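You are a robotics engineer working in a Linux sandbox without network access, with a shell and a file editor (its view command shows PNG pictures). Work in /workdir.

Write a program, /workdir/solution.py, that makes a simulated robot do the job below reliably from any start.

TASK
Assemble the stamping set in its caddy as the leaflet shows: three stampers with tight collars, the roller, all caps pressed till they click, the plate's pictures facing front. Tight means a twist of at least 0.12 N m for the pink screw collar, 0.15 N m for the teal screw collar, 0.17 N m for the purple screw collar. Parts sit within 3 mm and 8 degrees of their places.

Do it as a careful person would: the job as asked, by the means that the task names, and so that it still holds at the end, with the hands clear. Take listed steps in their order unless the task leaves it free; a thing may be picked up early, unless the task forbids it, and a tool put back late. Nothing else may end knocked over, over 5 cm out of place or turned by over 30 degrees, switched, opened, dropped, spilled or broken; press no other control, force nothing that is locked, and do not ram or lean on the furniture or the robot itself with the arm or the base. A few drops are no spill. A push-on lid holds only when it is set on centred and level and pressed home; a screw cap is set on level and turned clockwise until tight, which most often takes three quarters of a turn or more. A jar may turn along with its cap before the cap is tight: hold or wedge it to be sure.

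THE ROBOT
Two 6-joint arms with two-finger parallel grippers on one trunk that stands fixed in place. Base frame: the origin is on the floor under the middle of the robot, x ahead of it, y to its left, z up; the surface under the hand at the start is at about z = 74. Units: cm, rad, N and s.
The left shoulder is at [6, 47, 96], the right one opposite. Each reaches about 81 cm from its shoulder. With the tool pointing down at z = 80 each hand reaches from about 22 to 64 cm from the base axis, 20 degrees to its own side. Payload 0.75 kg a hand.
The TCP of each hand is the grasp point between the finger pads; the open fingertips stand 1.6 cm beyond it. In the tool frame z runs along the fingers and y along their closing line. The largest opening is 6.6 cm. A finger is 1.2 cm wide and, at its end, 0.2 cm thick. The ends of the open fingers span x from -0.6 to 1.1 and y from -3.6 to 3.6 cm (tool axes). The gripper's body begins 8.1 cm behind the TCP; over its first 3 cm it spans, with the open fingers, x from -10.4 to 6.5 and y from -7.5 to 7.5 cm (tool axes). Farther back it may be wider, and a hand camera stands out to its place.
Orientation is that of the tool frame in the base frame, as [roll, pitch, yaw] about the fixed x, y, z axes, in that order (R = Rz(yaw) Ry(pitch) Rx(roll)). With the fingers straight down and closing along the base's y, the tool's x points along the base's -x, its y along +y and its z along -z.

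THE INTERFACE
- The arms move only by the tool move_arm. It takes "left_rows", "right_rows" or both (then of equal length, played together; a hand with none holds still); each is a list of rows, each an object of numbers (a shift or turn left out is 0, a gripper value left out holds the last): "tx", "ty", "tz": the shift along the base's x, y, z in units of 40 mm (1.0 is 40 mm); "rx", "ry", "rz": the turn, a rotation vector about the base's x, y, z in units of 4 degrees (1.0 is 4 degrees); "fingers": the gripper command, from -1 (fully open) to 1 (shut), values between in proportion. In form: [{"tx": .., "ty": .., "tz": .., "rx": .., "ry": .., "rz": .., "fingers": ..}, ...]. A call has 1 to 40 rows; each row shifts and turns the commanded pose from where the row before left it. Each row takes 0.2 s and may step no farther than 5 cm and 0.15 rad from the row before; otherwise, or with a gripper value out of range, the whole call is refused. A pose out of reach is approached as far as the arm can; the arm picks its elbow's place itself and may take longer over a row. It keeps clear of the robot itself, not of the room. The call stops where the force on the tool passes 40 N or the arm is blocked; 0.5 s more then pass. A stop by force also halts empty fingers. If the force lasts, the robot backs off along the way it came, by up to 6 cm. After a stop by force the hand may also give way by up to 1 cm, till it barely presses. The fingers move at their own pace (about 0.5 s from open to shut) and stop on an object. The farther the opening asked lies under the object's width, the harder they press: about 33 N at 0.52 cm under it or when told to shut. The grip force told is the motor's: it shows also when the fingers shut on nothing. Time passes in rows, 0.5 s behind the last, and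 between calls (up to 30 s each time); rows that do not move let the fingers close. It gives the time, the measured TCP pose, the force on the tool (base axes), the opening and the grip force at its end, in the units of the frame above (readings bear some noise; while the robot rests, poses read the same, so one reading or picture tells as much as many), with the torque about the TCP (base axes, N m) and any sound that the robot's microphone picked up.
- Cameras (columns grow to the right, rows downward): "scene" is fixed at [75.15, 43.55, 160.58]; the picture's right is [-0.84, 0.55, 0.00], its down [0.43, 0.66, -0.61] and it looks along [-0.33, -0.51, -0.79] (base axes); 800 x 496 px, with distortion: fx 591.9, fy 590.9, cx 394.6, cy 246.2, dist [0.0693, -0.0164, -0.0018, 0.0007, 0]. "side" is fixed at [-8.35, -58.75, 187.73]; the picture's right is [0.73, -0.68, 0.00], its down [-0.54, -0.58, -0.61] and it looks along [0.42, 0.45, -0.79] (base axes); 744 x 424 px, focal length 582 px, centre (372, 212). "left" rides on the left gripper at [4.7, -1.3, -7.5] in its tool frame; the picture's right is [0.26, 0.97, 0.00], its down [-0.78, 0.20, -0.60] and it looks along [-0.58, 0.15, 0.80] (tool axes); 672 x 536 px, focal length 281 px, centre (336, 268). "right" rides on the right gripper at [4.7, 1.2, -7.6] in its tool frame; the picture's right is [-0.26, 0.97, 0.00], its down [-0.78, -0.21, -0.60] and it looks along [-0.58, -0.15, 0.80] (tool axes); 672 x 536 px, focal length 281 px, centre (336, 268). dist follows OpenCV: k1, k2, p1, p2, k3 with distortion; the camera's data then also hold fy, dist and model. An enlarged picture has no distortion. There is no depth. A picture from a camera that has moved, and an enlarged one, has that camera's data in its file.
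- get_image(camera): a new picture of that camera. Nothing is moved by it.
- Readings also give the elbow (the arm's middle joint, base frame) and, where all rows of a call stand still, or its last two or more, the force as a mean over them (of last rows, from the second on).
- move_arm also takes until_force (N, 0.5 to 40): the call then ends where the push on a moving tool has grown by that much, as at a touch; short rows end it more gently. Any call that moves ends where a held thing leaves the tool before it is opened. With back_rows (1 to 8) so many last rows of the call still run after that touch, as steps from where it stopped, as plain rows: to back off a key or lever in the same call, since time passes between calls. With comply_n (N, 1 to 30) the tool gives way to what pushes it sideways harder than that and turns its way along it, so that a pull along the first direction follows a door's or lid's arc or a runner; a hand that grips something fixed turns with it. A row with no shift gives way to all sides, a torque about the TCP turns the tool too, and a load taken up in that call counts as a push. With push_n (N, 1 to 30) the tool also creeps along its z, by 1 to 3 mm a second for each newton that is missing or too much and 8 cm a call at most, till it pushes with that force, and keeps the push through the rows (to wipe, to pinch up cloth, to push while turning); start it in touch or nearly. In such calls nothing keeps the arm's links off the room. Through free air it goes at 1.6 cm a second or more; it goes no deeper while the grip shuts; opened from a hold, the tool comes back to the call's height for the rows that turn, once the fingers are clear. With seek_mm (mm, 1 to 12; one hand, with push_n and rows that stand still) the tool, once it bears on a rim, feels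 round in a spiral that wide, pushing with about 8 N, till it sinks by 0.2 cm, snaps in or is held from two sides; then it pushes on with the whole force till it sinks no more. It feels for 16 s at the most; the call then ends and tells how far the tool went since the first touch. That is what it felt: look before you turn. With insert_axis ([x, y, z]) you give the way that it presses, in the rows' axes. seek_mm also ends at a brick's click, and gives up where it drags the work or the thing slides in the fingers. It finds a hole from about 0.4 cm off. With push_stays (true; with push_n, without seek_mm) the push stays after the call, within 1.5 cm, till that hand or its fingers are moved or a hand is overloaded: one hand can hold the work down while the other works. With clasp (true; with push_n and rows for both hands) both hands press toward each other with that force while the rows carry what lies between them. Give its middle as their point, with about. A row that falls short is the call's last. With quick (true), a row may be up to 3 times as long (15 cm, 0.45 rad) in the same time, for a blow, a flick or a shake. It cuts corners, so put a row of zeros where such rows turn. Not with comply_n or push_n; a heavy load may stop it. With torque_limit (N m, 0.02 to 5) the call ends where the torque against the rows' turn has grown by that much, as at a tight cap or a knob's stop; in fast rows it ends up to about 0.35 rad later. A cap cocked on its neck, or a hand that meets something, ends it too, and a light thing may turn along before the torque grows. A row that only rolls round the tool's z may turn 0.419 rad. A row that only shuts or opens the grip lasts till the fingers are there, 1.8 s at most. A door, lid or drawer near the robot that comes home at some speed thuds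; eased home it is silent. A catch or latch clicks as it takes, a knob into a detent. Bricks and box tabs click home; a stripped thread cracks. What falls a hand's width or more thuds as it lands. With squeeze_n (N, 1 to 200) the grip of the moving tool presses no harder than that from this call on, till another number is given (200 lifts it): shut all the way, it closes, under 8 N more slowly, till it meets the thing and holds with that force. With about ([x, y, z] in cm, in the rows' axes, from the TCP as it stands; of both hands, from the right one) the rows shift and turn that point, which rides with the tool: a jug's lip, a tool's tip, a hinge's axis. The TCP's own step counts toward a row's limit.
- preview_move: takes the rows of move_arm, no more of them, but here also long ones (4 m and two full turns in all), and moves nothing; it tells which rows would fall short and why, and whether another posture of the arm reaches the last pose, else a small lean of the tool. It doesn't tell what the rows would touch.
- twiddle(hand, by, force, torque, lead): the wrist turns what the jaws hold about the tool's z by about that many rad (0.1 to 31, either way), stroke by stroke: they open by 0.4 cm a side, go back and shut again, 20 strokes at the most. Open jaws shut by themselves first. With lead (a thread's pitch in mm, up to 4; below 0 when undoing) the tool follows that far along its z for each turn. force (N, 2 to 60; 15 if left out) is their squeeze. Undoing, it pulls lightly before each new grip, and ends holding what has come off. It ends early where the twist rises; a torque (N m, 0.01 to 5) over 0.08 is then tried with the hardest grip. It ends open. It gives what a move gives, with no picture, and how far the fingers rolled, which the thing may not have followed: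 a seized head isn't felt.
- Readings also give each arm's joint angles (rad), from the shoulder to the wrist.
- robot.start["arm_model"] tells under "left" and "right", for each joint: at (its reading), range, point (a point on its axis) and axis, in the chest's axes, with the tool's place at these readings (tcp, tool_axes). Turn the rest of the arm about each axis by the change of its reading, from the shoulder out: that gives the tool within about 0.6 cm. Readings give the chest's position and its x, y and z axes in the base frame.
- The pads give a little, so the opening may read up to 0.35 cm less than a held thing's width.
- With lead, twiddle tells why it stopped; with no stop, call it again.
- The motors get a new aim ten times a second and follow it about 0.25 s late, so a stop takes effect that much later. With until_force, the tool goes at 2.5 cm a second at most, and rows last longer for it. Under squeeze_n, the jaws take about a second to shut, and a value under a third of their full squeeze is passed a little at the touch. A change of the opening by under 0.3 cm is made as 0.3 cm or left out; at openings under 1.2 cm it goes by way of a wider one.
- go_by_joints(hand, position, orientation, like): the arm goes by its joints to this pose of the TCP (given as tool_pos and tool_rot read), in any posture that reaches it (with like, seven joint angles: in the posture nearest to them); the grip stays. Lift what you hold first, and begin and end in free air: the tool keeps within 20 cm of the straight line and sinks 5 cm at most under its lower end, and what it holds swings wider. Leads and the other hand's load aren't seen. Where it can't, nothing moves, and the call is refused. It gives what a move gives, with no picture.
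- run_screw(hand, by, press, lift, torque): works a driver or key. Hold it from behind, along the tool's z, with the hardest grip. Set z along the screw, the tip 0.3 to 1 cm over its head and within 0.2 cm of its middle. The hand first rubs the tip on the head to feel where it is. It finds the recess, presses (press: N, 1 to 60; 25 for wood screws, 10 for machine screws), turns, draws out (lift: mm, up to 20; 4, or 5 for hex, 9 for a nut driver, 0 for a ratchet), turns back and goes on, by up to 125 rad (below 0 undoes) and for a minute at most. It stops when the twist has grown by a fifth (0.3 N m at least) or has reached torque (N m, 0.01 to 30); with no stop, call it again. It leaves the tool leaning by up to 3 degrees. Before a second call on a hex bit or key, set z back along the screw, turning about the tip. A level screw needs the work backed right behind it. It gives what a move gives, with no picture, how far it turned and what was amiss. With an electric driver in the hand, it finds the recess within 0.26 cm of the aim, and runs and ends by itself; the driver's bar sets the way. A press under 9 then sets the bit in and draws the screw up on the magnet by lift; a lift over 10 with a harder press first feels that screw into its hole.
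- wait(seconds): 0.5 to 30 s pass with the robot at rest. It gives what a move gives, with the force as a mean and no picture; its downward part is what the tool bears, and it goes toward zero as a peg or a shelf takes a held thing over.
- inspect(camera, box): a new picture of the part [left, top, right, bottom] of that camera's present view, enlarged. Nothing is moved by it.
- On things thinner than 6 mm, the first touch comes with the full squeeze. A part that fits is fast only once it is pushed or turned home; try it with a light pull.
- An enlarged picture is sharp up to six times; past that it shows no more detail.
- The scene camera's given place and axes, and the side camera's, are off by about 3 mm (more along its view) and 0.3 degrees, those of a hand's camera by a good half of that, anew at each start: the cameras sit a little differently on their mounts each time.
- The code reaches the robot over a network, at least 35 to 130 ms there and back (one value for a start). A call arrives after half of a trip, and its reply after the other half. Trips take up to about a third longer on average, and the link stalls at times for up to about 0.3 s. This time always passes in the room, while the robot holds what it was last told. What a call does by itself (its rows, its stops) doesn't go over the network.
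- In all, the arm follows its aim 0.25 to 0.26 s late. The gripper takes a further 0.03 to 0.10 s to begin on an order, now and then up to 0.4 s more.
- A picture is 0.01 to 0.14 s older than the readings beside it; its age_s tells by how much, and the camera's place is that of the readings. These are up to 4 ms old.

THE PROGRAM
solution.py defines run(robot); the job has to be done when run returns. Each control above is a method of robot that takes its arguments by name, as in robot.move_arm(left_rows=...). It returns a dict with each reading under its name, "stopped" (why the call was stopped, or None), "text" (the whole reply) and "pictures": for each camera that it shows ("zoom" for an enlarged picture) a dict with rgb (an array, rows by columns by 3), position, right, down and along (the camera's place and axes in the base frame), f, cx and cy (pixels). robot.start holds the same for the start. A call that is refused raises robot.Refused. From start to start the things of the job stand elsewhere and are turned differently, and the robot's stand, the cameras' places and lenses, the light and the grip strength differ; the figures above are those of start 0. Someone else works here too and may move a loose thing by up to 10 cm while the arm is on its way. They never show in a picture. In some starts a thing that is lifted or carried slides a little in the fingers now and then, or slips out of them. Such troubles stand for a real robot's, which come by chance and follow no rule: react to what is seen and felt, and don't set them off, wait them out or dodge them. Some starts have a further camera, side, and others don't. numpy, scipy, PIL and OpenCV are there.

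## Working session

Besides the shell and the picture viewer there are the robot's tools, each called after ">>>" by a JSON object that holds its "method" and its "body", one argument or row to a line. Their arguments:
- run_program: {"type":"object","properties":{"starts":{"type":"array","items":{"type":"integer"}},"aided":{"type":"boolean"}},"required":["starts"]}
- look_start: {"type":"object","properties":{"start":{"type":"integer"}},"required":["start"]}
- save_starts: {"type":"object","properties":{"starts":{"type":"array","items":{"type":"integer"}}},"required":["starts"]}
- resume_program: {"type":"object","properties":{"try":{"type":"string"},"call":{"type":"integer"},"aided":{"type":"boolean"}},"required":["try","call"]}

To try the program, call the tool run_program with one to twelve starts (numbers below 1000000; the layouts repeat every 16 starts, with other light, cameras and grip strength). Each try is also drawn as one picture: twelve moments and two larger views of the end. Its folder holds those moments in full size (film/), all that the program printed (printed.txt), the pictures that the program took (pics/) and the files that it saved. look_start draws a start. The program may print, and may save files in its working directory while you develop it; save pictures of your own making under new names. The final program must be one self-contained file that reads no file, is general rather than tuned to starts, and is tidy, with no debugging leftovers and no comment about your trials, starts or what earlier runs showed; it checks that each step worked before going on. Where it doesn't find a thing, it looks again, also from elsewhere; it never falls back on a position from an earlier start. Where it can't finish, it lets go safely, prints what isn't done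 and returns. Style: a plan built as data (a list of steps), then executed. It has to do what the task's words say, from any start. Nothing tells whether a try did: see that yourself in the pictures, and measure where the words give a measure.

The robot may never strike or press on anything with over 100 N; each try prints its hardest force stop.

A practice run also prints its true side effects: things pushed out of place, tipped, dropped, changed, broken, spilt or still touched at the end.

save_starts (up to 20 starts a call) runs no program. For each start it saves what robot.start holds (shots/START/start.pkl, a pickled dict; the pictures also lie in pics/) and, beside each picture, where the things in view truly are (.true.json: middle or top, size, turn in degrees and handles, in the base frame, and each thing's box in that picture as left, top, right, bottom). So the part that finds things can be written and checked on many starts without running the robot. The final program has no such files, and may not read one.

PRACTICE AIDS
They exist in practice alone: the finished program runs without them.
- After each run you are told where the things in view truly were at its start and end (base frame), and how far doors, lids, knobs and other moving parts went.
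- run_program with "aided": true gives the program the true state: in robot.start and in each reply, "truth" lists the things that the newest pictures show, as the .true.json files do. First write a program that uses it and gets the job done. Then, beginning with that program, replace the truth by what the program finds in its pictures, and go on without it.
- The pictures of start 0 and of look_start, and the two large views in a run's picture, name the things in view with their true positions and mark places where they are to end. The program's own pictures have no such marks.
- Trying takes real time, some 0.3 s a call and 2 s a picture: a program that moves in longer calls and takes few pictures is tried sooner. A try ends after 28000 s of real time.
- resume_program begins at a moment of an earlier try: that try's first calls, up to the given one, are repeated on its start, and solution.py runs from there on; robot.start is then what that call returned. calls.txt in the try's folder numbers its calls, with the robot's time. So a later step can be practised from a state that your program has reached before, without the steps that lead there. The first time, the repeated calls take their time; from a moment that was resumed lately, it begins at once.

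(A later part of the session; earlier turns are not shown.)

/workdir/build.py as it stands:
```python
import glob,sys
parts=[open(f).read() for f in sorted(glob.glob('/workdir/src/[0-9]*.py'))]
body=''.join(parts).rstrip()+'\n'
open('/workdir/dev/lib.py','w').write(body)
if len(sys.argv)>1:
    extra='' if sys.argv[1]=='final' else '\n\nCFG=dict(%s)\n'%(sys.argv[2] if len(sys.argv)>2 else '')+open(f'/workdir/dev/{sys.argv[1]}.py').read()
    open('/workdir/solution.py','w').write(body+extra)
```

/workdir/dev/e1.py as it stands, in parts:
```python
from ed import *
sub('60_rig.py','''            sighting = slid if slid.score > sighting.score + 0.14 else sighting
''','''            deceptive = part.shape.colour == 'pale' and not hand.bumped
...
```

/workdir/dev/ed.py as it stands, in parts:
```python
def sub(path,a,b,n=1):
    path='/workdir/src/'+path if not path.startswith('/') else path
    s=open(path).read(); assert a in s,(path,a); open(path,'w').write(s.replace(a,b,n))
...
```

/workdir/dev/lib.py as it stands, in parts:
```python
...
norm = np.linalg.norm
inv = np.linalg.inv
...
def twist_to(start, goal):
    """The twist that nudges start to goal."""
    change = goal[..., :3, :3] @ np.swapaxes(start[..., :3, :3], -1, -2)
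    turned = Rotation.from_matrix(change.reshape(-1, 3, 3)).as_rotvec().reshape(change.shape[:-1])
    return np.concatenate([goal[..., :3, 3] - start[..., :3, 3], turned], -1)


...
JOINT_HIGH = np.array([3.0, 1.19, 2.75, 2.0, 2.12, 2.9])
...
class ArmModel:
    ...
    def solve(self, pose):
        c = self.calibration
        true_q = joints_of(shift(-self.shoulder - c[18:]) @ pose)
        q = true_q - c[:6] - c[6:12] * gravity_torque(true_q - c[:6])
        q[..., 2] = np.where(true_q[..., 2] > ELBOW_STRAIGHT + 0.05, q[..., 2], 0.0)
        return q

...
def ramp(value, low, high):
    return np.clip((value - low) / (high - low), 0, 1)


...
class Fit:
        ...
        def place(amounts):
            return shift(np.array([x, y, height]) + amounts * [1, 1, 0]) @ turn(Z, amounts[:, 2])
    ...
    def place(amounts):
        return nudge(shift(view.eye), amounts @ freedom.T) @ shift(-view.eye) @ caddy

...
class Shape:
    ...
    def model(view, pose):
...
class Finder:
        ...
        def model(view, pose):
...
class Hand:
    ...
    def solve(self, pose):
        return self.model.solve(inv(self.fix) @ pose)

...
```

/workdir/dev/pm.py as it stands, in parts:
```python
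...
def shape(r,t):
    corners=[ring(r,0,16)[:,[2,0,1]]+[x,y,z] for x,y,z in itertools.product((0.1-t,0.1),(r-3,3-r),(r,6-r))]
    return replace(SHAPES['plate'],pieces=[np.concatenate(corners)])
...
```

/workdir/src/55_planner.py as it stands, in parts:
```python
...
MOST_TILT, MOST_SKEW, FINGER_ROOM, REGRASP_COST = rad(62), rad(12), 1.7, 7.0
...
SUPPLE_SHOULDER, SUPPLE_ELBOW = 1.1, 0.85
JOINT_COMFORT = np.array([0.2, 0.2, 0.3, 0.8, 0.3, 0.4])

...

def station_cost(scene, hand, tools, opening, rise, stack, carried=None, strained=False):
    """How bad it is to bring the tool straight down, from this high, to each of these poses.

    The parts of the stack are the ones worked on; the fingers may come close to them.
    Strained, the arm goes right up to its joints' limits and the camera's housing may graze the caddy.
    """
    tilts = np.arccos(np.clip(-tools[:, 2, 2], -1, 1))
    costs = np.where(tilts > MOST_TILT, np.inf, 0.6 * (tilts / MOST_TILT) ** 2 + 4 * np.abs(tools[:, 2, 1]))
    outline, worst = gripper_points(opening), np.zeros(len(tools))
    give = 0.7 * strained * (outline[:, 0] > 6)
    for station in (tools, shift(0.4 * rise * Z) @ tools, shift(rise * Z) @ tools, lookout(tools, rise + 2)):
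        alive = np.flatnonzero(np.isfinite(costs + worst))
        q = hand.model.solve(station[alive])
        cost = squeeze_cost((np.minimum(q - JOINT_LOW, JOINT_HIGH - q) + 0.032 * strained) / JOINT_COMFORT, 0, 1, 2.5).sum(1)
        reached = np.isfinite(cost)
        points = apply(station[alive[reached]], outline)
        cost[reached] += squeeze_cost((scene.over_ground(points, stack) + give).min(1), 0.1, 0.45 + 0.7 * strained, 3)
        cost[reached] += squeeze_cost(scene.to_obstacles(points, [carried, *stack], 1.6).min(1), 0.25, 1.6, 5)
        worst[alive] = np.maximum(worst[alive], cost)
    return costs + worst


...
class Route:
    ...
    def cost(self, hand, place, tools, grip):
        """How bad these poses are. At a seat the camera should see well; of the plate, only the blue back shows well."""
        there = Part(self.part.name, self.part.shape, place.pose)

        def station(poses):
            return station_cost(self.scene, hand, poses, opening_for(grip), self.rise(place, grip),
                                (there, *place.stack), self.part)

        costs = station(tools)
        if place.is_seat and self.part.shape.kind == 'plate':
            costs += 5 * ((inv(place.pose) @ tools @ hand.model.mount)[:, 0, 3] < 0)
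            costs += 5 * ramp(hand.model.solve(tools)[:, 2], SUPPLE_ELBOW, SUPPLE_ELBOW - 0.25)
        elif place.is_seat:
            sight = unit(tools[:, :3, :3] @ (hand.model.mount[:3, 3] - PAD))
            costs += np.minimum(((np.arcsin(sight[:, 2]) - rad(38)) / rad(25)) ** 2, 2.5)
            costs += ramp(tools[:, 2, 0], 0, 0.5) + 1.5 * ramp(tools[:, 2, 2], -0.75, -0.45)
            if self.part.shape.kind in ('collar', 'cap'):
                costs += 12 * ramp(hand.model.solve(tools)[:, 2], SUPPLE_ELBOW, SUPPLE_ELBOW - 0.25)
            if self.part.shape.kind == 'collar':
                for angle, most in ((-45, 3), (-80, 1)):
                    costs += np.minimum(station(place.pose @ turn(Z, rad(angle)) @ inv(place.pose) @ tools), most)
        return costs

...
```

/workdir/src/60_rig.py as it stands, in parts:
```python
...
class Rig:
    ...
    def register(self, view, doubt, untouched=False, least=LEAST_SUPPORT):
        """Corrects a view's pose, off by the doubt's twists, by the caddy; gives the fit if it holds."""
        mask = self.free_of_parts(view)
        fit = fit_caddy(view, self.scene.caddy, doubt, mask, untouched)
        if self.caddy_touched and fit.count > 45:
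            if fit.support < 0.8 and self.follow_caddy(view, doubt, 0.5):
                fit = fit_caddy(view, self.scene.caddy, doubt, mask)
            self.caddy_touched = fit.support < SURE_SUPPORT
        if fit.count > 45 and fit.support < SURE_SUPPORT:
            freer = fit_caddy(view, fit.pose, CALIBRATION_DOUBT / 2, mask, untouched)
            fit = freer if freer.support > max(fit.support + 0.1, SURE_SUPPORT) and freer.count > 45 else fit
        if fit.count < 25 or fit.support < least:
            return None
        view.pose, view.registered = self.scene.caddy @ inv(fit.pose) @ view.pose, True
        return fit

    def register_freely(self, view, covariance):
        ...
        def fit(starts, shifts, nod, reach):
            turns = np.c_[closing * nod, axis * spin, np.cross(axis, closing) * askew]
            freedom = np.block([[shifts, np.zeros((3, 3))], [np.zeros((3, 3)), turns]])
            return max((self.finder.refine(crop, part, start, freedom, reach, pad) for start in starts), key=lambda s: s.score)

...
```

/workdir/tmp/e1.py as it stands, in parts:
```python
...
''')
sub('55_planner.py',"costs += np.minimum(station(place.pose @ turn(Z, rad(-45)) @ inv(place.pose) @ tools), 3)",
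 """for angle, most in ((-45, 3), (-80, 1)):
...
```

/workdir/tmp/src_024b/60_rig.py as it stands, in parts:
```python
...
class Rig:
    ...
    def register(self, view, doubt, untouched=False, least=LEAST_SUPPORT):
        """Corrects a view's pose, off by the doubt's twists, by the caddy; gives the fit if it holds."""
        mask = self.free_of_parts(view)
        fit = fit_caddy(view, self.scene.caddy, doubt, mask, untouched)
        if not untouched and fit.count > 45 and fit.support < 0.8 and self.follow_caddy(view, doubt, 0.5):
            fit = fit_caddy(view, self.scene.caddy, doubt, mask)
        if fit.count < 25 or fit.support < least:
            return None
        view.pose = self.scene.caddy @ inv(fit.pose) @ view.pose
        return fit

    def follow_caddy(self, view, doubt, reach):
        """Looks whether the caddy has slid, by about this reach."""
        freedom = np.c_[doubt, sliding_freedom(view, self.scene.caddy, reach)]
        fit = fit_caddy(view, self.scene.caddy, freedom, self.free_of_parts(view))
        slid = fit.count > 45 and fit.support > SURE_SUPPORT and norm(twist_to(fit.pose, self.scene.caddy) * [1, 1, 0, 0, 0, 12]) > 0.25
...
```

```bash
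cd /workdir/dev && cat ed.py && python - <<'E'
from ed import *
sub('55_planner.py',"""            if self.part.shape.kind in ('collar', 'cap'):
""","""            costs += 8 * ramp(hand.model.solve(tools)[:, 1], SUPPLE_SHOULDER - 0.05, JOINT_HIGH[1])
            if self.part.shape.kind in ('collar', 'cap'):
""")
sub('55_planner.py',"""def station_cost(scene, hand, tools, opening, rise, stack, carried=None, strained=False):
    \"\"\"How bad it is to bring the tool straight down, from this high, to each of these poses.

    The parts of the stack are the ones worked on; the fingers may come close to them.
    Strained, the arm goes right up to its joints' limits and the camera's housing may graze the caddy.
    \"\"\"
    tilts = np.arccos(np.clip(-tools[:, 2, 2], -1, 1))
    costs = np.where(tilts > MOST_TILT, np.inf,""","""def station_cost(scene, hand, tools, opening, rise, stack, carried=None, strained=False, slack=0.0):
    \"\"\"How bad it is to bring the tool straight down, from this high, to each of these poses.

    The parts of the stack are the ones worked on; the fingers may come close to them. The slack widens the limits on angles.
    Strained, the arm goes right up to its joints' stops and the camera's housing may graze the caddy.
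    \"\"\"
    tilts = np.arccos(np.clip(-tools[:, 2, 2], -1, 1))
    costs = np.where(tilts > MOST_TILT + slack, np.inf,""")
sub('55_planner.py',"""    give = 0.7 * strained * (outline[:, 0] > 6)
""","""    give, slack = 0.7 * strained * (outline[:, 0] > 6), JOINT_SLACK if strained else slack
""")
sub('55_planner.py',"JOINT_HIGH - q) + 0.032 * strained) / JOINT_COMFORT","JOINT_HIGH - q) + slack) / JOINT_COMFORT")
sub('55_planner.py',"JOINT_COMFORT = np.array([0.2, 0.2, 0.3, 0.8, 0.3, 0.4])","JOINT_COMFORT, JOINT_SLACK = np.array([0.2, 0.2, 0.3, 0.8, 0.3, 0.4]), 0.032")
sub('55_planner.py',"""        \"\"\"How bad these poses are. At a seat the camera should see well; of the plate, only the blue back shows well.\"\"\"
""","""        \"\"\"How bad these poses are; a part that is already held is given some slack.

        At a seat the arm should be supple and the camera should see well; of the plate, only the blue back shows well.
        \"\"\"
""")
sub('55_planner.py',"""                                (there, *place.stack), self.part)
""","""                                (there, *place.stack), self.part, slack=JOINT_SLACK * (hand.part is self.part))
""")
sub('60_rig.py',"""        if fit.count < 25 or fit.support < least:
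            return None
        view.pose, view.registered = self.scene.caddy @ inv(fit.pose) @ view.pose, True
        return fit
""","""        pose = self.scene.caddy @ inv(fit.pose) @ view.pose
        surprise = norm(np.linalg.solve(doubt, twist_to(view.pose, pose)))
        if fit.count < (25 if surprise < 5 else 45) or fit.support < least:
            return None
        view.pose, view.registered = pose, True
        return fit
""")
E
cd .. && python build.py && cd dev && python qa.py; grep -n "LEAST_SUPPORT\b.*=" ../src/*.py | head -3
```

```text
def sub(path,a,b,n=1):
    path='/workdir/src/'+path if not path.startswith('/') else path
    s=open(path).read(); assert a in s,(path,a); open(path,'w').write(s.replace(a,b,n))
def between(path,a,b,new):
    path='/workdir/src/'+path if not path.startswith('/') else path
    s=open(path).read(); i=s.index(a); j=s.index(b,i) if b else len(s); open(path,'w').write(s[:i]+new+s[j:])
257 best 13.945045980943734 0.42516940422739175 13.519876576716342 (np.int64(0), np.int64(0), np.int64(16), np.int64(27)) [13.95 14.46 14.47 15.32 15.48 15.85]
  grasp left tilt 7 az -109 camz -0.1 q [-0.63  0.66  1.48 -0.04  0.98  1.44] h4.4  rise 2.3 6 2.0s
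  planned [1.02 0.   5.26] real [3.91 0.02 3.65] [-0.38 43.12  0.23]
  cost [inf inf inf inf inf inf]
  cost [inf inf inf inf inf inf]
      az -61 tilt 51 lim -0.02 ground [0.85 1.14 3.01] obst [1.6 1.6 1.6]
353 best 13.946626421555237 0.4267498448388943 13.519876576716342 (np.int64(0), np.int64(0), np.int64(16), np.int64(27)) [13.95 14.08 14.88 15.28 15.71 15.85]
  grasp left tilt 6 az -98 camz -0.1 q [-0.63  0.65  1.49 -0.02  0.96  1.27] h4.4  rise 2.3 6 2.2s
  planned [ 1.02 -0.    5.26] real [3.89 0.01 3.68] [ -7.35  42.87 -13.35]
  cost [inf inf inf inf inf inf]
  cost [inf inf inf inf inf inf]
      az -60 tilt 51 lim -0.02 ground [0.84 1.15 3.03] obst [1.6 1.6 1.6]
385 best 13.955295681750416 0.43541910503407294 13.519876576716342 (np.int64(0), np.int64(0), np.int64(16), np.int64(27)) [13.96 14.44 14.62 15.32 15.51 15.86]
  grasp left tilt 6 az -92 camz -0.1 q [-0.63  0.64  1.52 -0.01  0.94  1.14] h4.4  rise 2.4 6 1.9s
  planned [ 1.02 -0.    5.26] real [3.45 0.03 3.39] [ -7.48  41.76 -13.25]
  cost [inf inf inf inf inf inf]
  cost [inf inf inf inf inf inf]
      az -60 tilt 50 lim -0.04 ground [0.84 0.87 2.54] obst [1.6 1.6 1.6]
../src/35_caddy.py:10:SURE_SUPPORT, LEAST_SUPPORT = 0.92, 0.65
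```

```bash
cd /workdir && python build.py rec "troubles=14"
```

```text
(no output)
```

>>> {"method": "run_program", "body": {
  "starts": [2006,2007,199,2012,2013,2014,2015,2016,2019,2020,2022,2027],
  "aided": true
}}

```text
start 2006: the program ran to its end; ended at 2245 s after 1482 calls; force stops 0; side effects: none; picture: runs/056_start2006/film.png
truly, at the start (base frame, cm): pink stamper barrel middle [65.0, 12.3, 76.6], turned 11.0 degrees; small jelly head middle [40.4, 18.3, 76.0], turned 147.0 degrees; teal stamper barrel middle [68.5, 22.0, 75.6], turned 79.0 degrees; medium jelly head middle [42.4, 29.2, 76.0], turned -47.0 degrees; purple stamper barrel middle [51.7, 25.2, 77.4], turned -99.0 degrees; large jelly head middle [49.9, 18.3, 76.0], turned -124.0 degrees; roller handle middle [70.5, -31.9, 75.9], turned -110.0 degrees; refill roll middle [51.7, -29.2, 77.2], turned -90.0 degrees; winter picture plate middle [37.4, -11.5, 77.8], turned -90.0 degrees; pink screw collar middle [59.0, -21.0, 75.6], turned -90.0 degrees; pink dust cap middle [37.3, -29.5, 75.8], turned -90.0 degrees; teal screw collar middle [44.5, -29.5, 75.6], turned -90.0 degrees; teal dust cap middle [37.3, 1.0, 75.8], turned -90.0 degrees; purple screw collar middle [45.1, -19.3, 75.6], turned 13.0 degrees; purple dust cap middle [37.3, 8.8, 75.8], turned -160.0 degrees; yellow end cap middle [51.7, -21.2, 75.4], turned -90.0 degrees
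truly, at the end (base frame, cm): pink stamper barrel middle [51.6, 8.3, 78.2], turned 27.0 degrees; teal stamper barrel middle [51.6, 1.9, 78.2], turned 29.0 degrees; purple stamper barrel middle [51.6, -5.3, 78.2], turned -151.0 degrees; roller handle middle [51.6, -12.3, 81.0], turned -157.0 degrees; refill roll middle [51.6, -12.3, 83.5], turned -76.0 degrees; winter picture plate middle [57.0, -1.5, 78.6], turned -90.0 degrees; pink screw collar middle [51.6, 8.3, 80.8], turned -29.0 degrees; pink dust cap middle [51.6, 8.3, 82.1], turned -142.0 degrees; teal screw collar middle [51.6, 1.9, 80.8], turned -25.0 degrees; teal dust cap middle [51.6, 1.9, 82.1], turned -149.0 degrees; purple screw collar middle [51.6, -5.3, 80.8], turned 137.0 degrees; purple dust cap middle [51.6, -5.3, 82.1], turned 179.0 degrees; yellow end cap middle [51.6, -12.3, 86.6], turned -75.0 degrees
put the teal barrel: the teal barrel has slid in the fingers
done 24 of 24 calls 1482 real 1620 ['1#144 the teal barrel has slid in the fingers']

start 2007: the program ran to its end; ended at 2165 s after 1463 calls; force stops 0; side effects: none; picture: runs/056_start2007/film.png
truly, at the start (base frame, cm): pink stamper barrel middle [51.6, 8.8, 77.4], turned -75.0 degrees; small jelly head middle [34.7, 19.0, 76.0], turned 67.0 degrees; teal stamper barrel middle [58.0, -15.6, 77.4], turned 19.0 degrees; medium jelly head middle [41.1, 11.1, 76.0], turned -145.0 degrees; purple stamper barrel middle [44.4, 19.3, 77.4], turned -10.0 degrees; large jelly head middle [29.7, 6.2, 76.0], turned -3.0 degrees; roller handle middle [62.0, -41.5, 79.8], turned -87.0 degrees; refill roll middle [45.4, -39.2, 77.2], turned 111.0 degrees; winter picture plate middle [32.4, -21.5, 77.8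], turned -90.0 degrees; pink screw collar middle [54.0, -31.0, 75.6], turned -90.0 degrees; pink dust cap middle [32.3, -39.5, 75.8], turned -90.0 degrees; teal screw collar middle [39.5, -39.5, 75.6], turned -90.0 degrees; teal dust cap middle [34.0, -8.3, 75.8], turned -157.0 degrees; purple screw collar middle [37.8, -29.3, 75.6], turned 103.0 degrees; purple dust cap middle [32.7, 0.0, 75.8], turned -90.0 degrees; yellow end cap middle [46.7, -31.2, 75.4], turned -90.0 degrees
truly, at the end (base frame, cm): pink stamper barrel middle [46.5, -1.7, 78.2], turned -93.0 degrees; small jelly head middle [46.5, -1.7, 81.2], turned -94.0 degrees; teal stamper barrel middle [46.5, -8.1, 78.2], turned -92.0 degrees; medium jelly head middle [46.5, -8.1, 81.2], turned 133.0 degrees; purple stamper barrel middle [46.5, -15.3, 78.2], turned -32.0 degrees; large jelly head middle [46.5, -15.3, 81.2], turned -117.0 degrees; roller handle middle [46.4, -22.3, 81.0], turned 107.0 degrees; refill roll middle [46.5, -22.2, 83.5], turned -57.0 degrees; winter picture plate middle [52.1, -11.5, 78.6], turned -90.0 degrees; pink screw collar middle [46.5, -1.7, 80.8], turned -156.0 degrees; pink dust cap middle [46.5, -1.7, 82.1], turned 69.0 degrees; teal screw collar middle [46.5, -8.1, 80.8], turned 4.0 degrees; teal dust cap middle [46.5, -8.1, 82.1], turned -137.0 degrees; purple screw collar middle [46.5, -15.3, 80.8], turned -91.0 degrees; purple dust cap middle [46.5, -15.3, 82.1], turned 158.0 degrees; yellow end cap middle [46.4, -22.3, 86.6], turned 103.0 degrees
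put the teal barrel: the teal barrel does not sit right
done 24 of 24 calls 1463 real 1522 ['1#187 the teal barrel does not sit right']

start 199: the program ran to its end; ended at 1870 s after 1274 calls; force stops 0; side effects: none; picture: runs/056_start199/film.png
truly, at the start (base frame, cm): pink stamper barrel middle [51.6, 8.8, 77.4], turned -75.0 degrees; small jelly head middle [34.7, 19.0, 76.0], turned 67.0 degrees; teal stamper barrel middle [58.0, -15.6, 77.4], turned 19.0 degrees; medium jelly head middle [41.1, 11.1, 76.0], turned -145.0 degrees; purple stamper barrel middle [44.4, 19.3, 77.4], turned -10.0 degrees; large jelly head middle [29.7, 6.2, 76.0], turned -3.0 degrees; roller handle middle [62.0, -41.5, 79.8], turned -87.0 degrees; refill roll middle [45.4, -39.2, 77.2], turned 111.0 degrees; winter picture plate middle [32.4, -21.5, 77.8], turned -90.0 degrees; pink screw collar middle [54.0, -31.0, 75.6], turned -90.0 degrees; pink dust cap middle [32.3, -39.5, 75.8], turned -90.0 degrees; teal screw collar middle [39.5, -39.5, 75.6], turned -90.0 degrees; teal dust cap middle [34.0, -8.3, 75.8], turned -157.0 degrees; purple screw collar middle [37.8, -29.3, 75.6], turned 103.0 degrees; purple dust cap middle [32.7, 0.0, 75.8], turned -90.0 degrees; yellow end cap middle [46.7, -31.2, 75.4], turned -90.0 degrees
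truly, at the end (base frame, cm): pink stamper barrel middle [46.7, -1.7, 78.2], turned -34.0 degrees; small jelly head middle [46.7, -1.7, 81.2], turned -107.0 degrees; teal stamper barrel middle [46.6, -8.1, 78.2], turned -33.0 degrees; medium jelly head middle [46.6, -8.1, 81.2], turned -121.0 degrees; purple stamper barrel middle [46.5, -15.3, 78.2], turned 28.0 degrees; large jelly head middle [46.5, -15.3, 81.2], turned -115.0 degrees; roller handle middle [46.4, -22.3, 81.0], turned 162.0 degrees; refill roll middle [46.4, -22.3, 83.5], turned -58.0 degrees; winter picture plate middle [52.0, -11.6, 78.6], turned -91.0 degrees; pink screw collar middle [46.7, -1.7, 80.8], turned 147.0 degrees; pink dust cap middle [46.7, -1.7, 82.1], turned 42.0 degrees; teal screw collar middle [46.6, -8.1, 80.8], turned -24.0 degrees; teal dust cap middle [46.6, -8.1, 82.1], turned -25.0 degrees; purple screw collar middle [46.5, -15.3, 80.8], turned -97.0 degrees; purple dust cap middle [46.5, -15.3, 82.1], turned 111.0 degrees; yellow end cap middle [46.4, -22.3, 86.6], turned -30.0 degrees
done 24 of 24 calls 1274 real 1412 []

start 2012: the program ran to its end; ended at 2183 s after 1459 calls; force stops 0; side effects: none; picture: runs/056_start2012/film.png
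truly, at the start (base frame, cm): pink stamper barrel middle [65.3, 19.3, 76.6], turned 155.0 degrees; small jelly head middle [45.5, 11.3, 76.0], turned -48.0 degrees; teal stamper barrel middle [66.3, 3.5, 75.6], turned 100.0 degrees; medium jelly head middle [34.7, 23.2, 76.0], turned 101.0 degrees; purple stamper barrel middle [43.0, 18.9, 77.4], turned -127.0 degrees; large jelly head middle [51.1, 24.1, 76.0], turned 99.0 degrees; roller handle middle [66.8, -33.5, 79.8], turned -13.0 degrees; refill roll middle [51.7, -29.2, 77.2], turned -90.0 degrees; winter picture plate middle [37.4, -11.5, 77.8], turned -90.0 degrees; pink screw collar middle [59.0, -21.0, 75.6], turned -90.0 degrees; pink dust cap middle [37.3, -29.5, 75.8], turned -90.0 degrees; teal screw collar middle [44.5, -29.5, 75.6], turned -90.0 degrees; teal dust cap middle [35.6, -1.2, 75.8], turned -42.0 degrees; purple screw collar middle [44.5, -21.2, 75.6], turned -90.0 degrees; purple dust cap middle [37.7, 10.0, 75.8], turned -90.0 degrees; yellow end cap middle [51.7, -21.2, 75.4], turned -90.0 degrees
truly, at the end (base frame, cm): pink stamper barrel middle [51.6, 8.3, 78.2], turned 88.0 degrees; teal stamper barrel middle [51.6, 1.9, 78.2], turned 30.0 degrees; purple stamper barrel middle [51.6, -5.3, 78.2], turned -31.0 degrees; roller handle middle [51.5, -12.2, 81.0], turned -35.0 degrees; refill roll middle [51.6, -12.2, 83.5], turned 106.0 degrees; winter picture plate middle [57.0, -1.5, 78.6], turned -90.0 degrees; pink screw collar middle [51.6, 8.3, 80.8], turned 173.0 degrees; pink dust cap middle [51.6, 8.3, 82.1], turned -145.0 degrees; teal screw collar middle [51.6, 1.9, 80.8], turned 23.0 degrees; teal dust cap middle [51.6, 1.9, 82.1], turned 16.0 degrees; purple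 screw collar middle [51.6, -5.3, 80.8], turned 155.0 degrees; purple dust cap middle [51.6, -5.3, 82.1], turned -79.0 degrees; yellow end cap middle [51.5, -12.2, 86.6], turned 158.0 degrees
done 24 of 24 calls 1459 real 1572 []

start 2013: the program ran to its end; ended at 2501 s after 1803 calls; force stops 0; side effects: none; picture: runs/056_start2013/film.png
truly, at the start (base frame, cm): pink stamper barrel middle [59.8, 25.2, 76.6], turned -11.0 degrees; small jelly head middle [38.2, 4.0, 76.0], turned 179.0 degrees; teal stamper barrel middle [58.2, -13.3, 77.4], turned 100.0 degrees; medium jelly head middle [37.4, 13.2, 76.0], turned -69.0 degrees; purple stamper barrel middle [31.1, 26.2, 77.0], turned 12.0 degrees; large jelly head middle [31.8, 12.1, 76.0], turned 42.0 degrees; roller handle middle [60.3, -24.4, 79.8], turned 178.0 degrees; refill roll middle [46.7, -34.2, 77.2], turned -90.0 degrees; winter picture plate middle [32.4, -16.5, 77.8], turned -90.0 degrees; pink screw collar middle [54.0, -26.0, 75.6], turned -90.0 degrees; pink dust cap middle [32.3, -34.5, 75.8], turned -90.0 degrees; teal screw collar middle [41.0, -35.2, 75.6], turned 95.0 degrees; teal dust cap middle [32.2, -5.3, 75.8], turned -105.0 degrees; purple screw collar middle [39.5, -26.2, 75.6], turned -90.0 degrees; purple dust cap middle [32.7, 5.0, 75.8], turned -90.0 degrees; yellow end cap middle [45.4, -25.4, 75.4], turned 13.0 degrees
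truly, at the end (base frame, cm): pink stamper barrel middle [46.7, 3.4, 78.2], turned -34.0 degrees; teal stamper barrel middle [46.6, -3.0, 78.2], turned -153.0 degrees; purple stamper barrel middle [46.5, -10.2, 78.2], turned -151.0 degrees; roller handle middle [46.4, -17.2, 81.0], turned 101.0 degrees; refill roll middle [46.5, -17.2, 83.5], turned 108.0 degrees; winter picture plate middle [52.2, -6.5, 78.6], turned -90.0 degrees; pink screw collar middle [46.7, 3.4, 80.8], turned -63.0 degrees; pink dust cap middle [46.7, 3.4, 82.1], turned 27.0 degrees; teal screw collar middle [46.6, -3.0, 80.8], turned 174.0 degrees; teal dust cap middle [46.6, -3.0, 82.1], turned 8.0 degrees; purple screw collar middle [46.5, -10.2, 80.8], turned -96.0 degrees; purple dust cap middle [46.5, -10.2, 82.1], turned 0.0 degrees; yellow end cap middle [46.4, -17.2, 86.6], turned -145.0 degrees; grey parts board middle [43.5, -7.0, 75.3], turned -90.0 degrees
put the plate: the plate does not go in
put the plate: the fingers are 0.0 cm apart and do not hold the part
put the plate: the fingers are 0.0 cm apart and do not hold the part
put the plate: the fingers are 0.0 cm apart and do not hold the part
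put the plate: the fingers are 0.0 cm apart and do not hold the part
put the plate: the fingers are 0.0 cm apart and do not hold the part
done 24 of 24 calls 1803 real 1758 ['22#1473 the plate does not go in', '22#1509 the fingers are 0.0 cm apart and do not hold the part', '22#1545 the fingers are 0.0 cm apart and do not hold the part', '22#1581 the fingers are 0.0 cm apart and do not hold the part', '22#1627 the fingers are 0.0 cm apart and do not hold the part', '22#1683 the fingers are 0.0 cm apart and do not hold the part']

start 2014: the program ran to its end; ended at 2018 s after 1355 calls; force stops 0; side effects: none; picture: runs/056_start2014/film.png
truly, at the start (base frame, cm): pink stamper barrel middle [50.5, 21.3, 77.4], turned -94.0 degrees; small jelly head middle [33.9, 18.4, 76.0], turned -98.0 degrees; teal stamper barrel middle [58.2, -20.1, 77.4], turned -36.0 degrees; medium jelly head middle [46.1, 17.4, 76.0], turned 75.0 degrees; purple stamper barrel middle [30.1, 13.7, 77.4], turned -8.0 degrees; large jelly head middle [44.1, 23.1, 76.0], turned 37.0 degrees; roller handle middle [54.0, -34.5, 80.6], turned -90.0 degrees; refill roll middle [46.7, -34.2, 77.2], turned -90.0 degrees; winter picture plate middle [32.4, -16.5, 77.8], turned -90.0 degrees; pink screw collar middle [54.0, -26.0, 75.6], turned -90.0 degrees; pink dust cap middle [32.3, -34.5, 75.8], turned -90.0 degrees; teal screw collar middle [39.5, -34.5, 75.6], turned -90.0 degrees; teal dust cap middle [30.5, -4.2, 75.8], turned -42.0 degrees; purple screw collar middle [39.5, -26.2, 75.6], turned -90.0 degrees; purple dust cap middle [32.7, 5.0, 75.8], turned -90.0 degrees; yellow end cap middle [46.7, -26.2, 75.4], turned -90.0 degrees
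truly, at the end (base frame, cm): pink stamper barrel middle [46.6, 3.3, 78.2], turned 88.0 degrees; teal stamper barrel middle [46.5, -3.1, 78.2], turned 88.0 degrees; purple stamper barrel middle [46.5, -10.3, 78.2], turned -32.0 degrees; roller handle middle [46.5, -17.3, 81.0], turned 105.0 degrees; refill roll middle [46.4, -17.4, 83.5], turned -114.0 degrees; winter picture plate middle [52.1, -6.6, 78.6], turned -90.0 degrees; pink screw collar middle [46.6, 3.3, 80.8], turned 28.0 degrees; pink dust cap middle [46.6, 3.3, 82.1], turned -136.0 degrees; teal screw collar middle [46.5, -3.1, 80.8], turned 8.0 degrees; teal dust cap middle [46.5, -3.1, 82.1], turned -158.0 degrees; purple screw collar middle [46.5, -10.3, 80.8], turned 103.0 degrees; purple dust cap middle [46.5, -10.3, 82.1], turned -164.0 degrees; yellow end cap middle [46.5, -17.3, 86.6], turned 105.0 degrees; grey parts board middle [43.5, -7.0, 75.3], turned -90.0 degrees
done 24 of 24 calls 1355 real 1484 []

start 2015: the program ran to its end; ended at 1919 s after 1278 calls; force stops 0; side effects: none; picture: runs/056_start2015/film.png
truly, at the start (base frame, cm): pink stamper barrel middle [52.4, 13.3, 77.4], turned -50.0 degrees; small jelly head middle [39.8, 4.0, 76.0], turned -9.0 degrees; teal stamper barrel middle [68.2, 22.1, 76.6], turned -85.0 degrees; medium jelly head middle [35.0, 26.9, 75.3], turned -177.0 degrees; purple stamper barrel middle [33.4, 17.6, 77.4], turned -167.0 degrees; large jelly head middle [46.6, 16.9, 76.0], turned 149.0 degrees; roller handle middle [59.8, -27.8, 79.8], turned -90.0 degrees; refill roll middle [46.7, -34.2, 77.2], turned -90.0 degrees; winter picture plate middle [32.4, -16.5, 77.8], turned -90.0 degrees; pink screw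 collar middle [54.3, -27.7, 75.6], turned 96.0 degrees; pink dust cap middle [32.3, -34.5, 75.8], turned -90.0 degrees; teal screw collar middle [39.5, -34.5, 75.6], turned -90.0 degrees; teal dust cap middle [31.2, -0.6, 75.8], turned -10.0 degrees; purple screw collar middle [38.5, -25.9, 75.6], turned 117.0 degrees; purple dust cap middle [32.7, 5.0, 75.8], turned -90.0 degrees; yellow end cap middle [46.7, -26.2, 75.4], turned -90.0 degrees
truly, at the end (base frame, cm): pink stamper barrel middle [46.6, 3.4, 78.2], turned -33.0 degrees; teal stamper barrel middle [46.6, -3.0, 78.2], turned -92.0 degrees; purple stamper barrel middle [46.6, -10.2, 78.2], turned -151.0 degrees; roller handle middle [46.5, -17.2, 81.0], turned 152.0 degrees; refill roll middle [46.5, -17.2, 83.5], turned -170.0 degrees; winter picture plate middle [52.1, -6.4, 78.6], turned -90.0 degrees; pink screw collar middle [46.6, 3.4, 80.8], turned 151.0 degrees; pink dust cap middle [46.6, 3.4, 82.1], turned 26.0 degrees; teal screw collar middle [46.6, -3.0, 80.8], turned 48.0 degrees; teal dust cap middle [46.6, -3.0, 82.1], turned -102.0 degrees; purple screw collar middle [46.6, -10.2, 80.8], turned 106.0 degrees; purple dust cap middle [46.6, -10.2, 82.1], turned 159.0 degrees; yellow end cap middle [46.5, -17.2, 86.6], turned 105.0 degrees; grey parts board middle [43.5, -7.0, 75.3], turned -90.0 degrees
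done 24 of 24 calls 1278 real 1424 []

start 2016: the program ran to its end; ended at 2227 s after 1502 calls; force stops 0; side effects: none; picture: runs/056_start2016/film.png
truly, at the start (base frame, cm): pink stamper barrel middle [60.6, 13.7, 77.4], turned 76.0 degrees; small jelly head middle [37.6, 31.9, 74.9], turned 161.0 degrees; teal stamper barrel middle [65.4, 3.9, 76.6], turned -69.0 degrees; medium jelly head middle [35.2, 5.4, 76.0], turned -17.0 degrees; purple stamper barrel middle [36.9, 21.2, 77.4], turned 19.0 degrees; large jelly head middle [44.8, 18.8, 76.0], turned -59.0 degrees; roller handle middle [64.6, -21.8, 79.8], turned 109.0 degrees; refill roll middle [51.7, -29.2, 77.2], turned -90.0 degrees; winter picture plate middle [37.4, -11.5, 77.8], turned -90.0 degrees; pink screw collar middle [59.0, -21.0, 75.6], turned -90.0 degrees; pink dust cap middle [37.3, -29.5, 75.8], turned -90.0 degrees; teal screw collar middle [44.5, -29.5, 75.6], turned -90.0 degrees; teal dust cap middle [37.0, -1.5, 75.8], turned -145.0 degrees; purple screw collar middle [44.5, -21.2, 75.6], turned -90.0 degrees; purple dust cap middle [36.3, 11.6, 75.8], turned -37.0 degrees; yellow end cap middle [51.7, -21.2, 75.4], turned -90.0 degrees
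truly, at the end (base frame, cm): pink stamper barrel middle [51.5, 8.3, 78.2], turned 87.0 degrees; teal stamper barrel middle [51.5, 1.9, 78.2], turned -150.0 degrees; purple stamper barrel middle [51.5, -5.3, 78.2], turned 90.0 degrees; roller handle middle [51.5, -12.3, 81.0], turned 87.0 degrees; refill roll middle [51.5, -12.3, 83.5], turned 103.0 degrees; winter picture plate middle [57.1, -1.5, 78.6], turned -90.0 degrees; pink screw collar middle [51.5, 8.3, 80.8], turned -29.0 degrees; pink dust cap middle [51.5, 8.3, 82.1], turned -154.0 degrees; teal screw collar middle [51.5, 1.9, 80.8], turned -127.0 degrees; teal dust cap middle [51.5, 1.9, 82.1], turned -142.0 degrees; purple screw collar middle [51.5, -5.3, 80.8], turned 24.0 degrees; purple dust cap middle [51.5, -5.3, 82.1], turned -57.0 degrees; yellow end cap middle [51.5, -12.3, 86.6], turned 169.0 degrees
put the teal cap: the teal cap does not sit right
done 24 of 24 calls 1502 real 1610 ['14#1082 the teal cap does not sit right']

start 2019: the program ran to its end; ended at 2050 s after 1381 calls; force stops 0; side effects: none; picture: runs/056_start2019/film.png
truly, at the start (base frame, cm): pink stamper barrel middle [62.1, 22.0, 77.4], turned -79.0 degrees; small jelly head middle [47.8, 10.1, 76.0], turned 8.0 degrees; teal stamper barrel middle [55.6, 24.1, 77.4], turned 148.0 degrees; medium jelly head middle [44.3, 5.3, 76.0], turned 128.0 degrees; purple stamper barrel middle [35.5, 20.4, 77.4], turned 30.0 degrees; large jelly head middle [35.3, 13.6, 76.0], turned -4.0 degrees; roller handle middle [67.0, -34.7, 79.8], turned 60.0 degrees; refill roll middle [51.9, -33.0, 77.2], turned 138.0 degrees; winter picture plate middle [37.4, -16.5, 77.8], turned -90.0 degrees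; pink screw collar middle [59.0, -26.0, 75.6], turned -90.0 degrees; pink dust cap middle [37.5, -32.7, 75.8], turned -93.0 degrees; teal screw collar middle [44.5, -34.5, 75.6], turned -90.0 degrees; teal dust cap middle [37.0, -1.2, 75.8], turned 89.0 degrees; purple screw collar middle [44.5, -26.2, 75.6], turned -90.0 degrees; purple dust cap middle [37.7, 5.0, 75.8], turned -90.0 degrees; yellow end cap middle [51.7, -26.2, 75.4], turned -90.0 degrees
truly, at the end (base frame, cm): pink stamper barrel middle [51.6, 3.3, 78.2], turned -93.0 degrees; teal stamper barrel middle [51.6, -3.1, 78.2], turned 147.0 degrees; purple stamper barrel middle [51.5, -10.3, 78.2], turned -32.0 degrees; roller handle middle [51.5, -17.2, 81.0], turned -12.0 degrees; refill roll middle [51.4, -17.2, 83.5], turned 117.0 degrees; winter picture plate middle [57.2, -6.5, 78.6], turned -91.0 degrees; pink screw collar middle [51.6, 3.3, 80.8], turned -59.0 degrees; pink dust cap middle [51.6, 3.3, 82.1], turned 41.0 degrees; teal screw collar middle [51.6, -3.1, 80.8], turned 10.0 degrees; teal dust cap middle [51.6, -3.1, 82.1], turned 177.0 degrees; purple screw collar middle [51.5, -10.3, 80.8], turned 6.0 degrees; purple dust cap middle [51.5, -10.3, 82.1], turned 175.0 degrees; yellow end cap middle [51.5, -17.2, 86.6], turned 159.0 degrees
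done 24 of 24 calls 1381 real 1473 []

start 2020: the program ran to its end; ended at 2142 s after 1381 calls; force stops 0; side effects: none; picture: runs/056_start2020/film.png
truly, at the start (base frame, cm): pink stamper barrel middle [57.8, 14.1, 77.4], turned 91.0 degrees; small jelly head middle [53.3, 21.9, 76.0], turned -150.0 degrees; teal stamper barrel middle [63.1, -9.4, 77.4], turned 105.0 degrees; medium jelly head middle [47.3, 23.3, 76.0], turned 104.0 degrees; purple stamper barrel middle [36.2, 28.4, 77.4], turned 137.0 degrees; large jelly head middle [36.0, 21.0, 76.0], turned -167.0 degrees; roller handle middle [71.6, -29.0, 79.8], turned -120.0 degrees; refill roll middle [53.0, -31.1, 77.2], turned 72.0 degrees; winter picture plate middle [37.4, -11.5, 77.8], turned -90.0 degrees; pink screw collar middle [59.2, -19.7, 75.6], turned 77.0 degrees; pink dust cap middle [37.3, -29.5, 75.8], turned -90.0 degrees; teal screw collar middle [44.5, -29.5, 75.6], turned -90.0 degrees; teal dust cap middle [37.3, 1.0, 75.8], turned -90.0 degrees; purple screw collar middle [46.1, -20.7, 75.6], turned -94.0 degrees; purple dust cap middle [37.7, 10.0, 75.8], turned -90.0 degrees; yellow end cap middle [51.7, -21.2, 75.4], turned -90.0 degrees
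truly, at the end (base frame, cm): pink stamper barrel middle [51.6, 8.3, 78.2], turned 89.0 degrees; teal stamper barrel middle [51.5, 1.9, 78.2], turned 90.0 degrees; purple stamper barrel middle [51.5, -5.2, 78.2], turned 29.0 degrees; roller handle middle [51.5, -12.2, 81.0], turned -120.0 degrees; refill roll middle [51.5, -12.2, 83.5], turned 133.0 degrees; winter picture plate middle [57.0, -1.5, 78.6], turned -90.0 degrees; pink screw collar middle [51.6, 8.3, 80.8], turned 123.0 degrees; pink dust cap middle [51.6, 8.3, 82.1], turned 20.0 degrees; teal screw collar middle [51.5, 1.9, 80.8], turned 15.0 degrees; teal dust cap middle [51.5, 1.9, 82.1], turned -116.0 degrees; purple screw collar middle [51.5, -5.2, 80.8], turned -24.0 degrees; purple dust cap middle [51.5, -5.2, 82.1], turned -85.0 degrees; yellow end cap middle [51.5, -12.2, 86.6], turned 156.0 degrees
done 24 of 24 calls 1381 real 1523 []

start 2022: the program ran to its end; ended at 2288 s after 1501 calls; force stops 0; side effects: none; picture: runs/056_start2022/film.png
truly, at the start (base frame, cm): pink stamper barrel middle [65.0, 12.3, 76.6], turned 11.0 degrees; small jelly head middle [40.4, 18.3, 76.0], turned 147.0 degrees; teal stamper barrel middle [68.5, 22.0, 75.6], turned 79.0 degrees; medium jelly head middle [42.4, 29.2, 76.0], turned -47.0 degrees; purple stamper barrel middle [51.7, 25.2, 77.4], turned -99.0 degrees; large jelly head middle [49.9, 18.3, 76.0], turned -124.0 degrees; roller handle middle [70.5, -31.9, 75.9], turned -110.0 degrees; refill roll middle [51.7, -29.2, 77.2], turned -90.0 degrees; winter picture plate middle [37.4, -11.5, 77.8], turned -90.0 degrees; pink screw collar middle [59.0, -21.0, 75.6], turned -90.0 degrees; pink dust cap middle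 [37.3, -29.5, 75.8], turned -90.0 degrees; teal screw collar middle [44.5, -29.5, 75.6], turned -90.0 degrees; teal dust cap middle [37.3, 1.0, 75.8], turned -90.0 degrees; purple screw collar middle [45.1, -19.3, 75.6], turned 13.0 degrees; purple dust cap middle [37.3, 8.8, 75.8], turned -160.0 degrees; yellow end cap middle [51.7, -21.2, 75.4], turned -90.0 degrees
truly, at the end (base frame, cm): pink stamper barrel middle [51.6, 8.4, 78.2], turned -32.0 degrees; teal stamper barrel middle [51.6, 1.9, 78.2], turned -151.0 degrees; purple stamper barrel middle [51.6, -5.2, 78.2], turned -152.0 degrees; roller handle middle [51.5, -12.2, 81.0], turned -66.0 degrees; refill roll middle [51.5, -12.2, 83.5], turned -117.0 degrees; winter picture plate middle [57.2, -1.5, 78.6], turned -90.0 degrees; pink screw collar middle [51.6, 8.4, 80.8], turned -88.0 degrees; pink dust cap middle [51.6, 8.4, 82.1], turned -147.0 degrees; teal screw collar middle [51.6, 1.9, 80.8], turned -57.0 degrees; teal dust cap middle [51.6, 1.9, 82.1], turned -163.0 degrees; purple screw collar middle [51.6, -5.2, 80.8], turned -22.0 degrees; purple dust cap middle [51.6, -5.2, 82.1], turned 180.0 degrees; yellow end cap middle [51.5, -12.2, 86.6], turned 105.0 degrees
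put the teal barrel: stopped in row 6 (left hand): the held thing left the tool; the commanded pose is now the measured one
done 24 of 24 calls 1501 real 1667 ['1#81 stopped in row 6 (left hand): the held thing left the tool; the comman']

start 2027: the program ran to its end; ended at 2586 s after 1682 calls; force stops 0; side effects: none; picture: runs/056_start2027/film.png
truly, at the start (base frame, cm): pink stamper barrel middle [67.7, 21.6, 75.2], turned 94.0 degrees; small jelly head middle [41.4, 15.2, 76.0], turned -146.0 degrees; teal stamper barrel middle [68.3, 15.7, 75.6], turned -89.0 degrees; medium jelly head middle [38.6, 26.6, 76.0], turned 89.0 degrees; purple stamper barrel middle [46.9, 26.7, 77.4], turned 105.0 degrees; large jelly head middle [51.9, 18.9, 76.0], turned -11.0 degrees; roller handle middle [36.4, -19.6, 80.6], turned -10.0 degrees; refill roll middle [51.7, -29.2, 77.2], turned -90.0 degrees; winter picture plate middle [37.4, -11.5, 77.8], turned -90.0 degrees; pink screw collar middle [59.0, -21.0, 75.6], turned -90.0 degrees; pink dust cap middle [37.3, -29.5, 75.8], turned -90.0 degrees; teal screw collar middle [44.5, -29.5, 75.6], turned -90.0 degrees; teal dust cap middle [37.3, 1.0, 75.8], turned -90.0 degrees; purple screw collar middle [46.1, -21.1, 75.6], turned -3.0 degrees; purple dust cap middle [37.7, 10.0, 75.8], turned -90.0 degrees; yellow end cap middle [51.7, -21.2, 75.4], turned -90.0 degrees
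truly, at the end (base frame, cm): pink stamper barrel middle [51.7, 8.3, 78.2], turned 86.0 degrees; teal stamper barrel middle [51.6, 1.9, 78.2], turned -92.0 degrees; purple stamper barrel middle [51.6, -5.3, 78.2], turned 149.0 degrees; roller handle middle [51.5, -12.3, 81.0], turned -172.0 degrees; refill roll middle [51.5, -12.3, 83.5], turned 36.0 degrees; winter picture plate middle [57.2, -1.6, 78.6], turned -90.0 degrees; pink screw collar middle [51.7, 8.3, 80.8], turned -59.0 degrees; pink dust cap middle [51.7, 8.3, 82.1], turned -150.0 degrees; teal screw collar middle [51.6, 1.9, 80.8], turned 7.0 degrees; teal dust cap middle [51.6, 1.9, 82.1], turned -43.0 degrees; purple screw collar middle [51.6, -5.3, 80.8], turned -117.0 degrees; purple dust cap middle [51.6, -5.3, 82.1], turned -167.0 degrees; yellow end cap middle [51.5, -12.3, 86.6], turned -136.0 degrees
put the teal barrel: the fingers have met something on the way down
done 24 of 24 calls 1682 real 1837 ['1#78 the fingers have met something on the way down']
```

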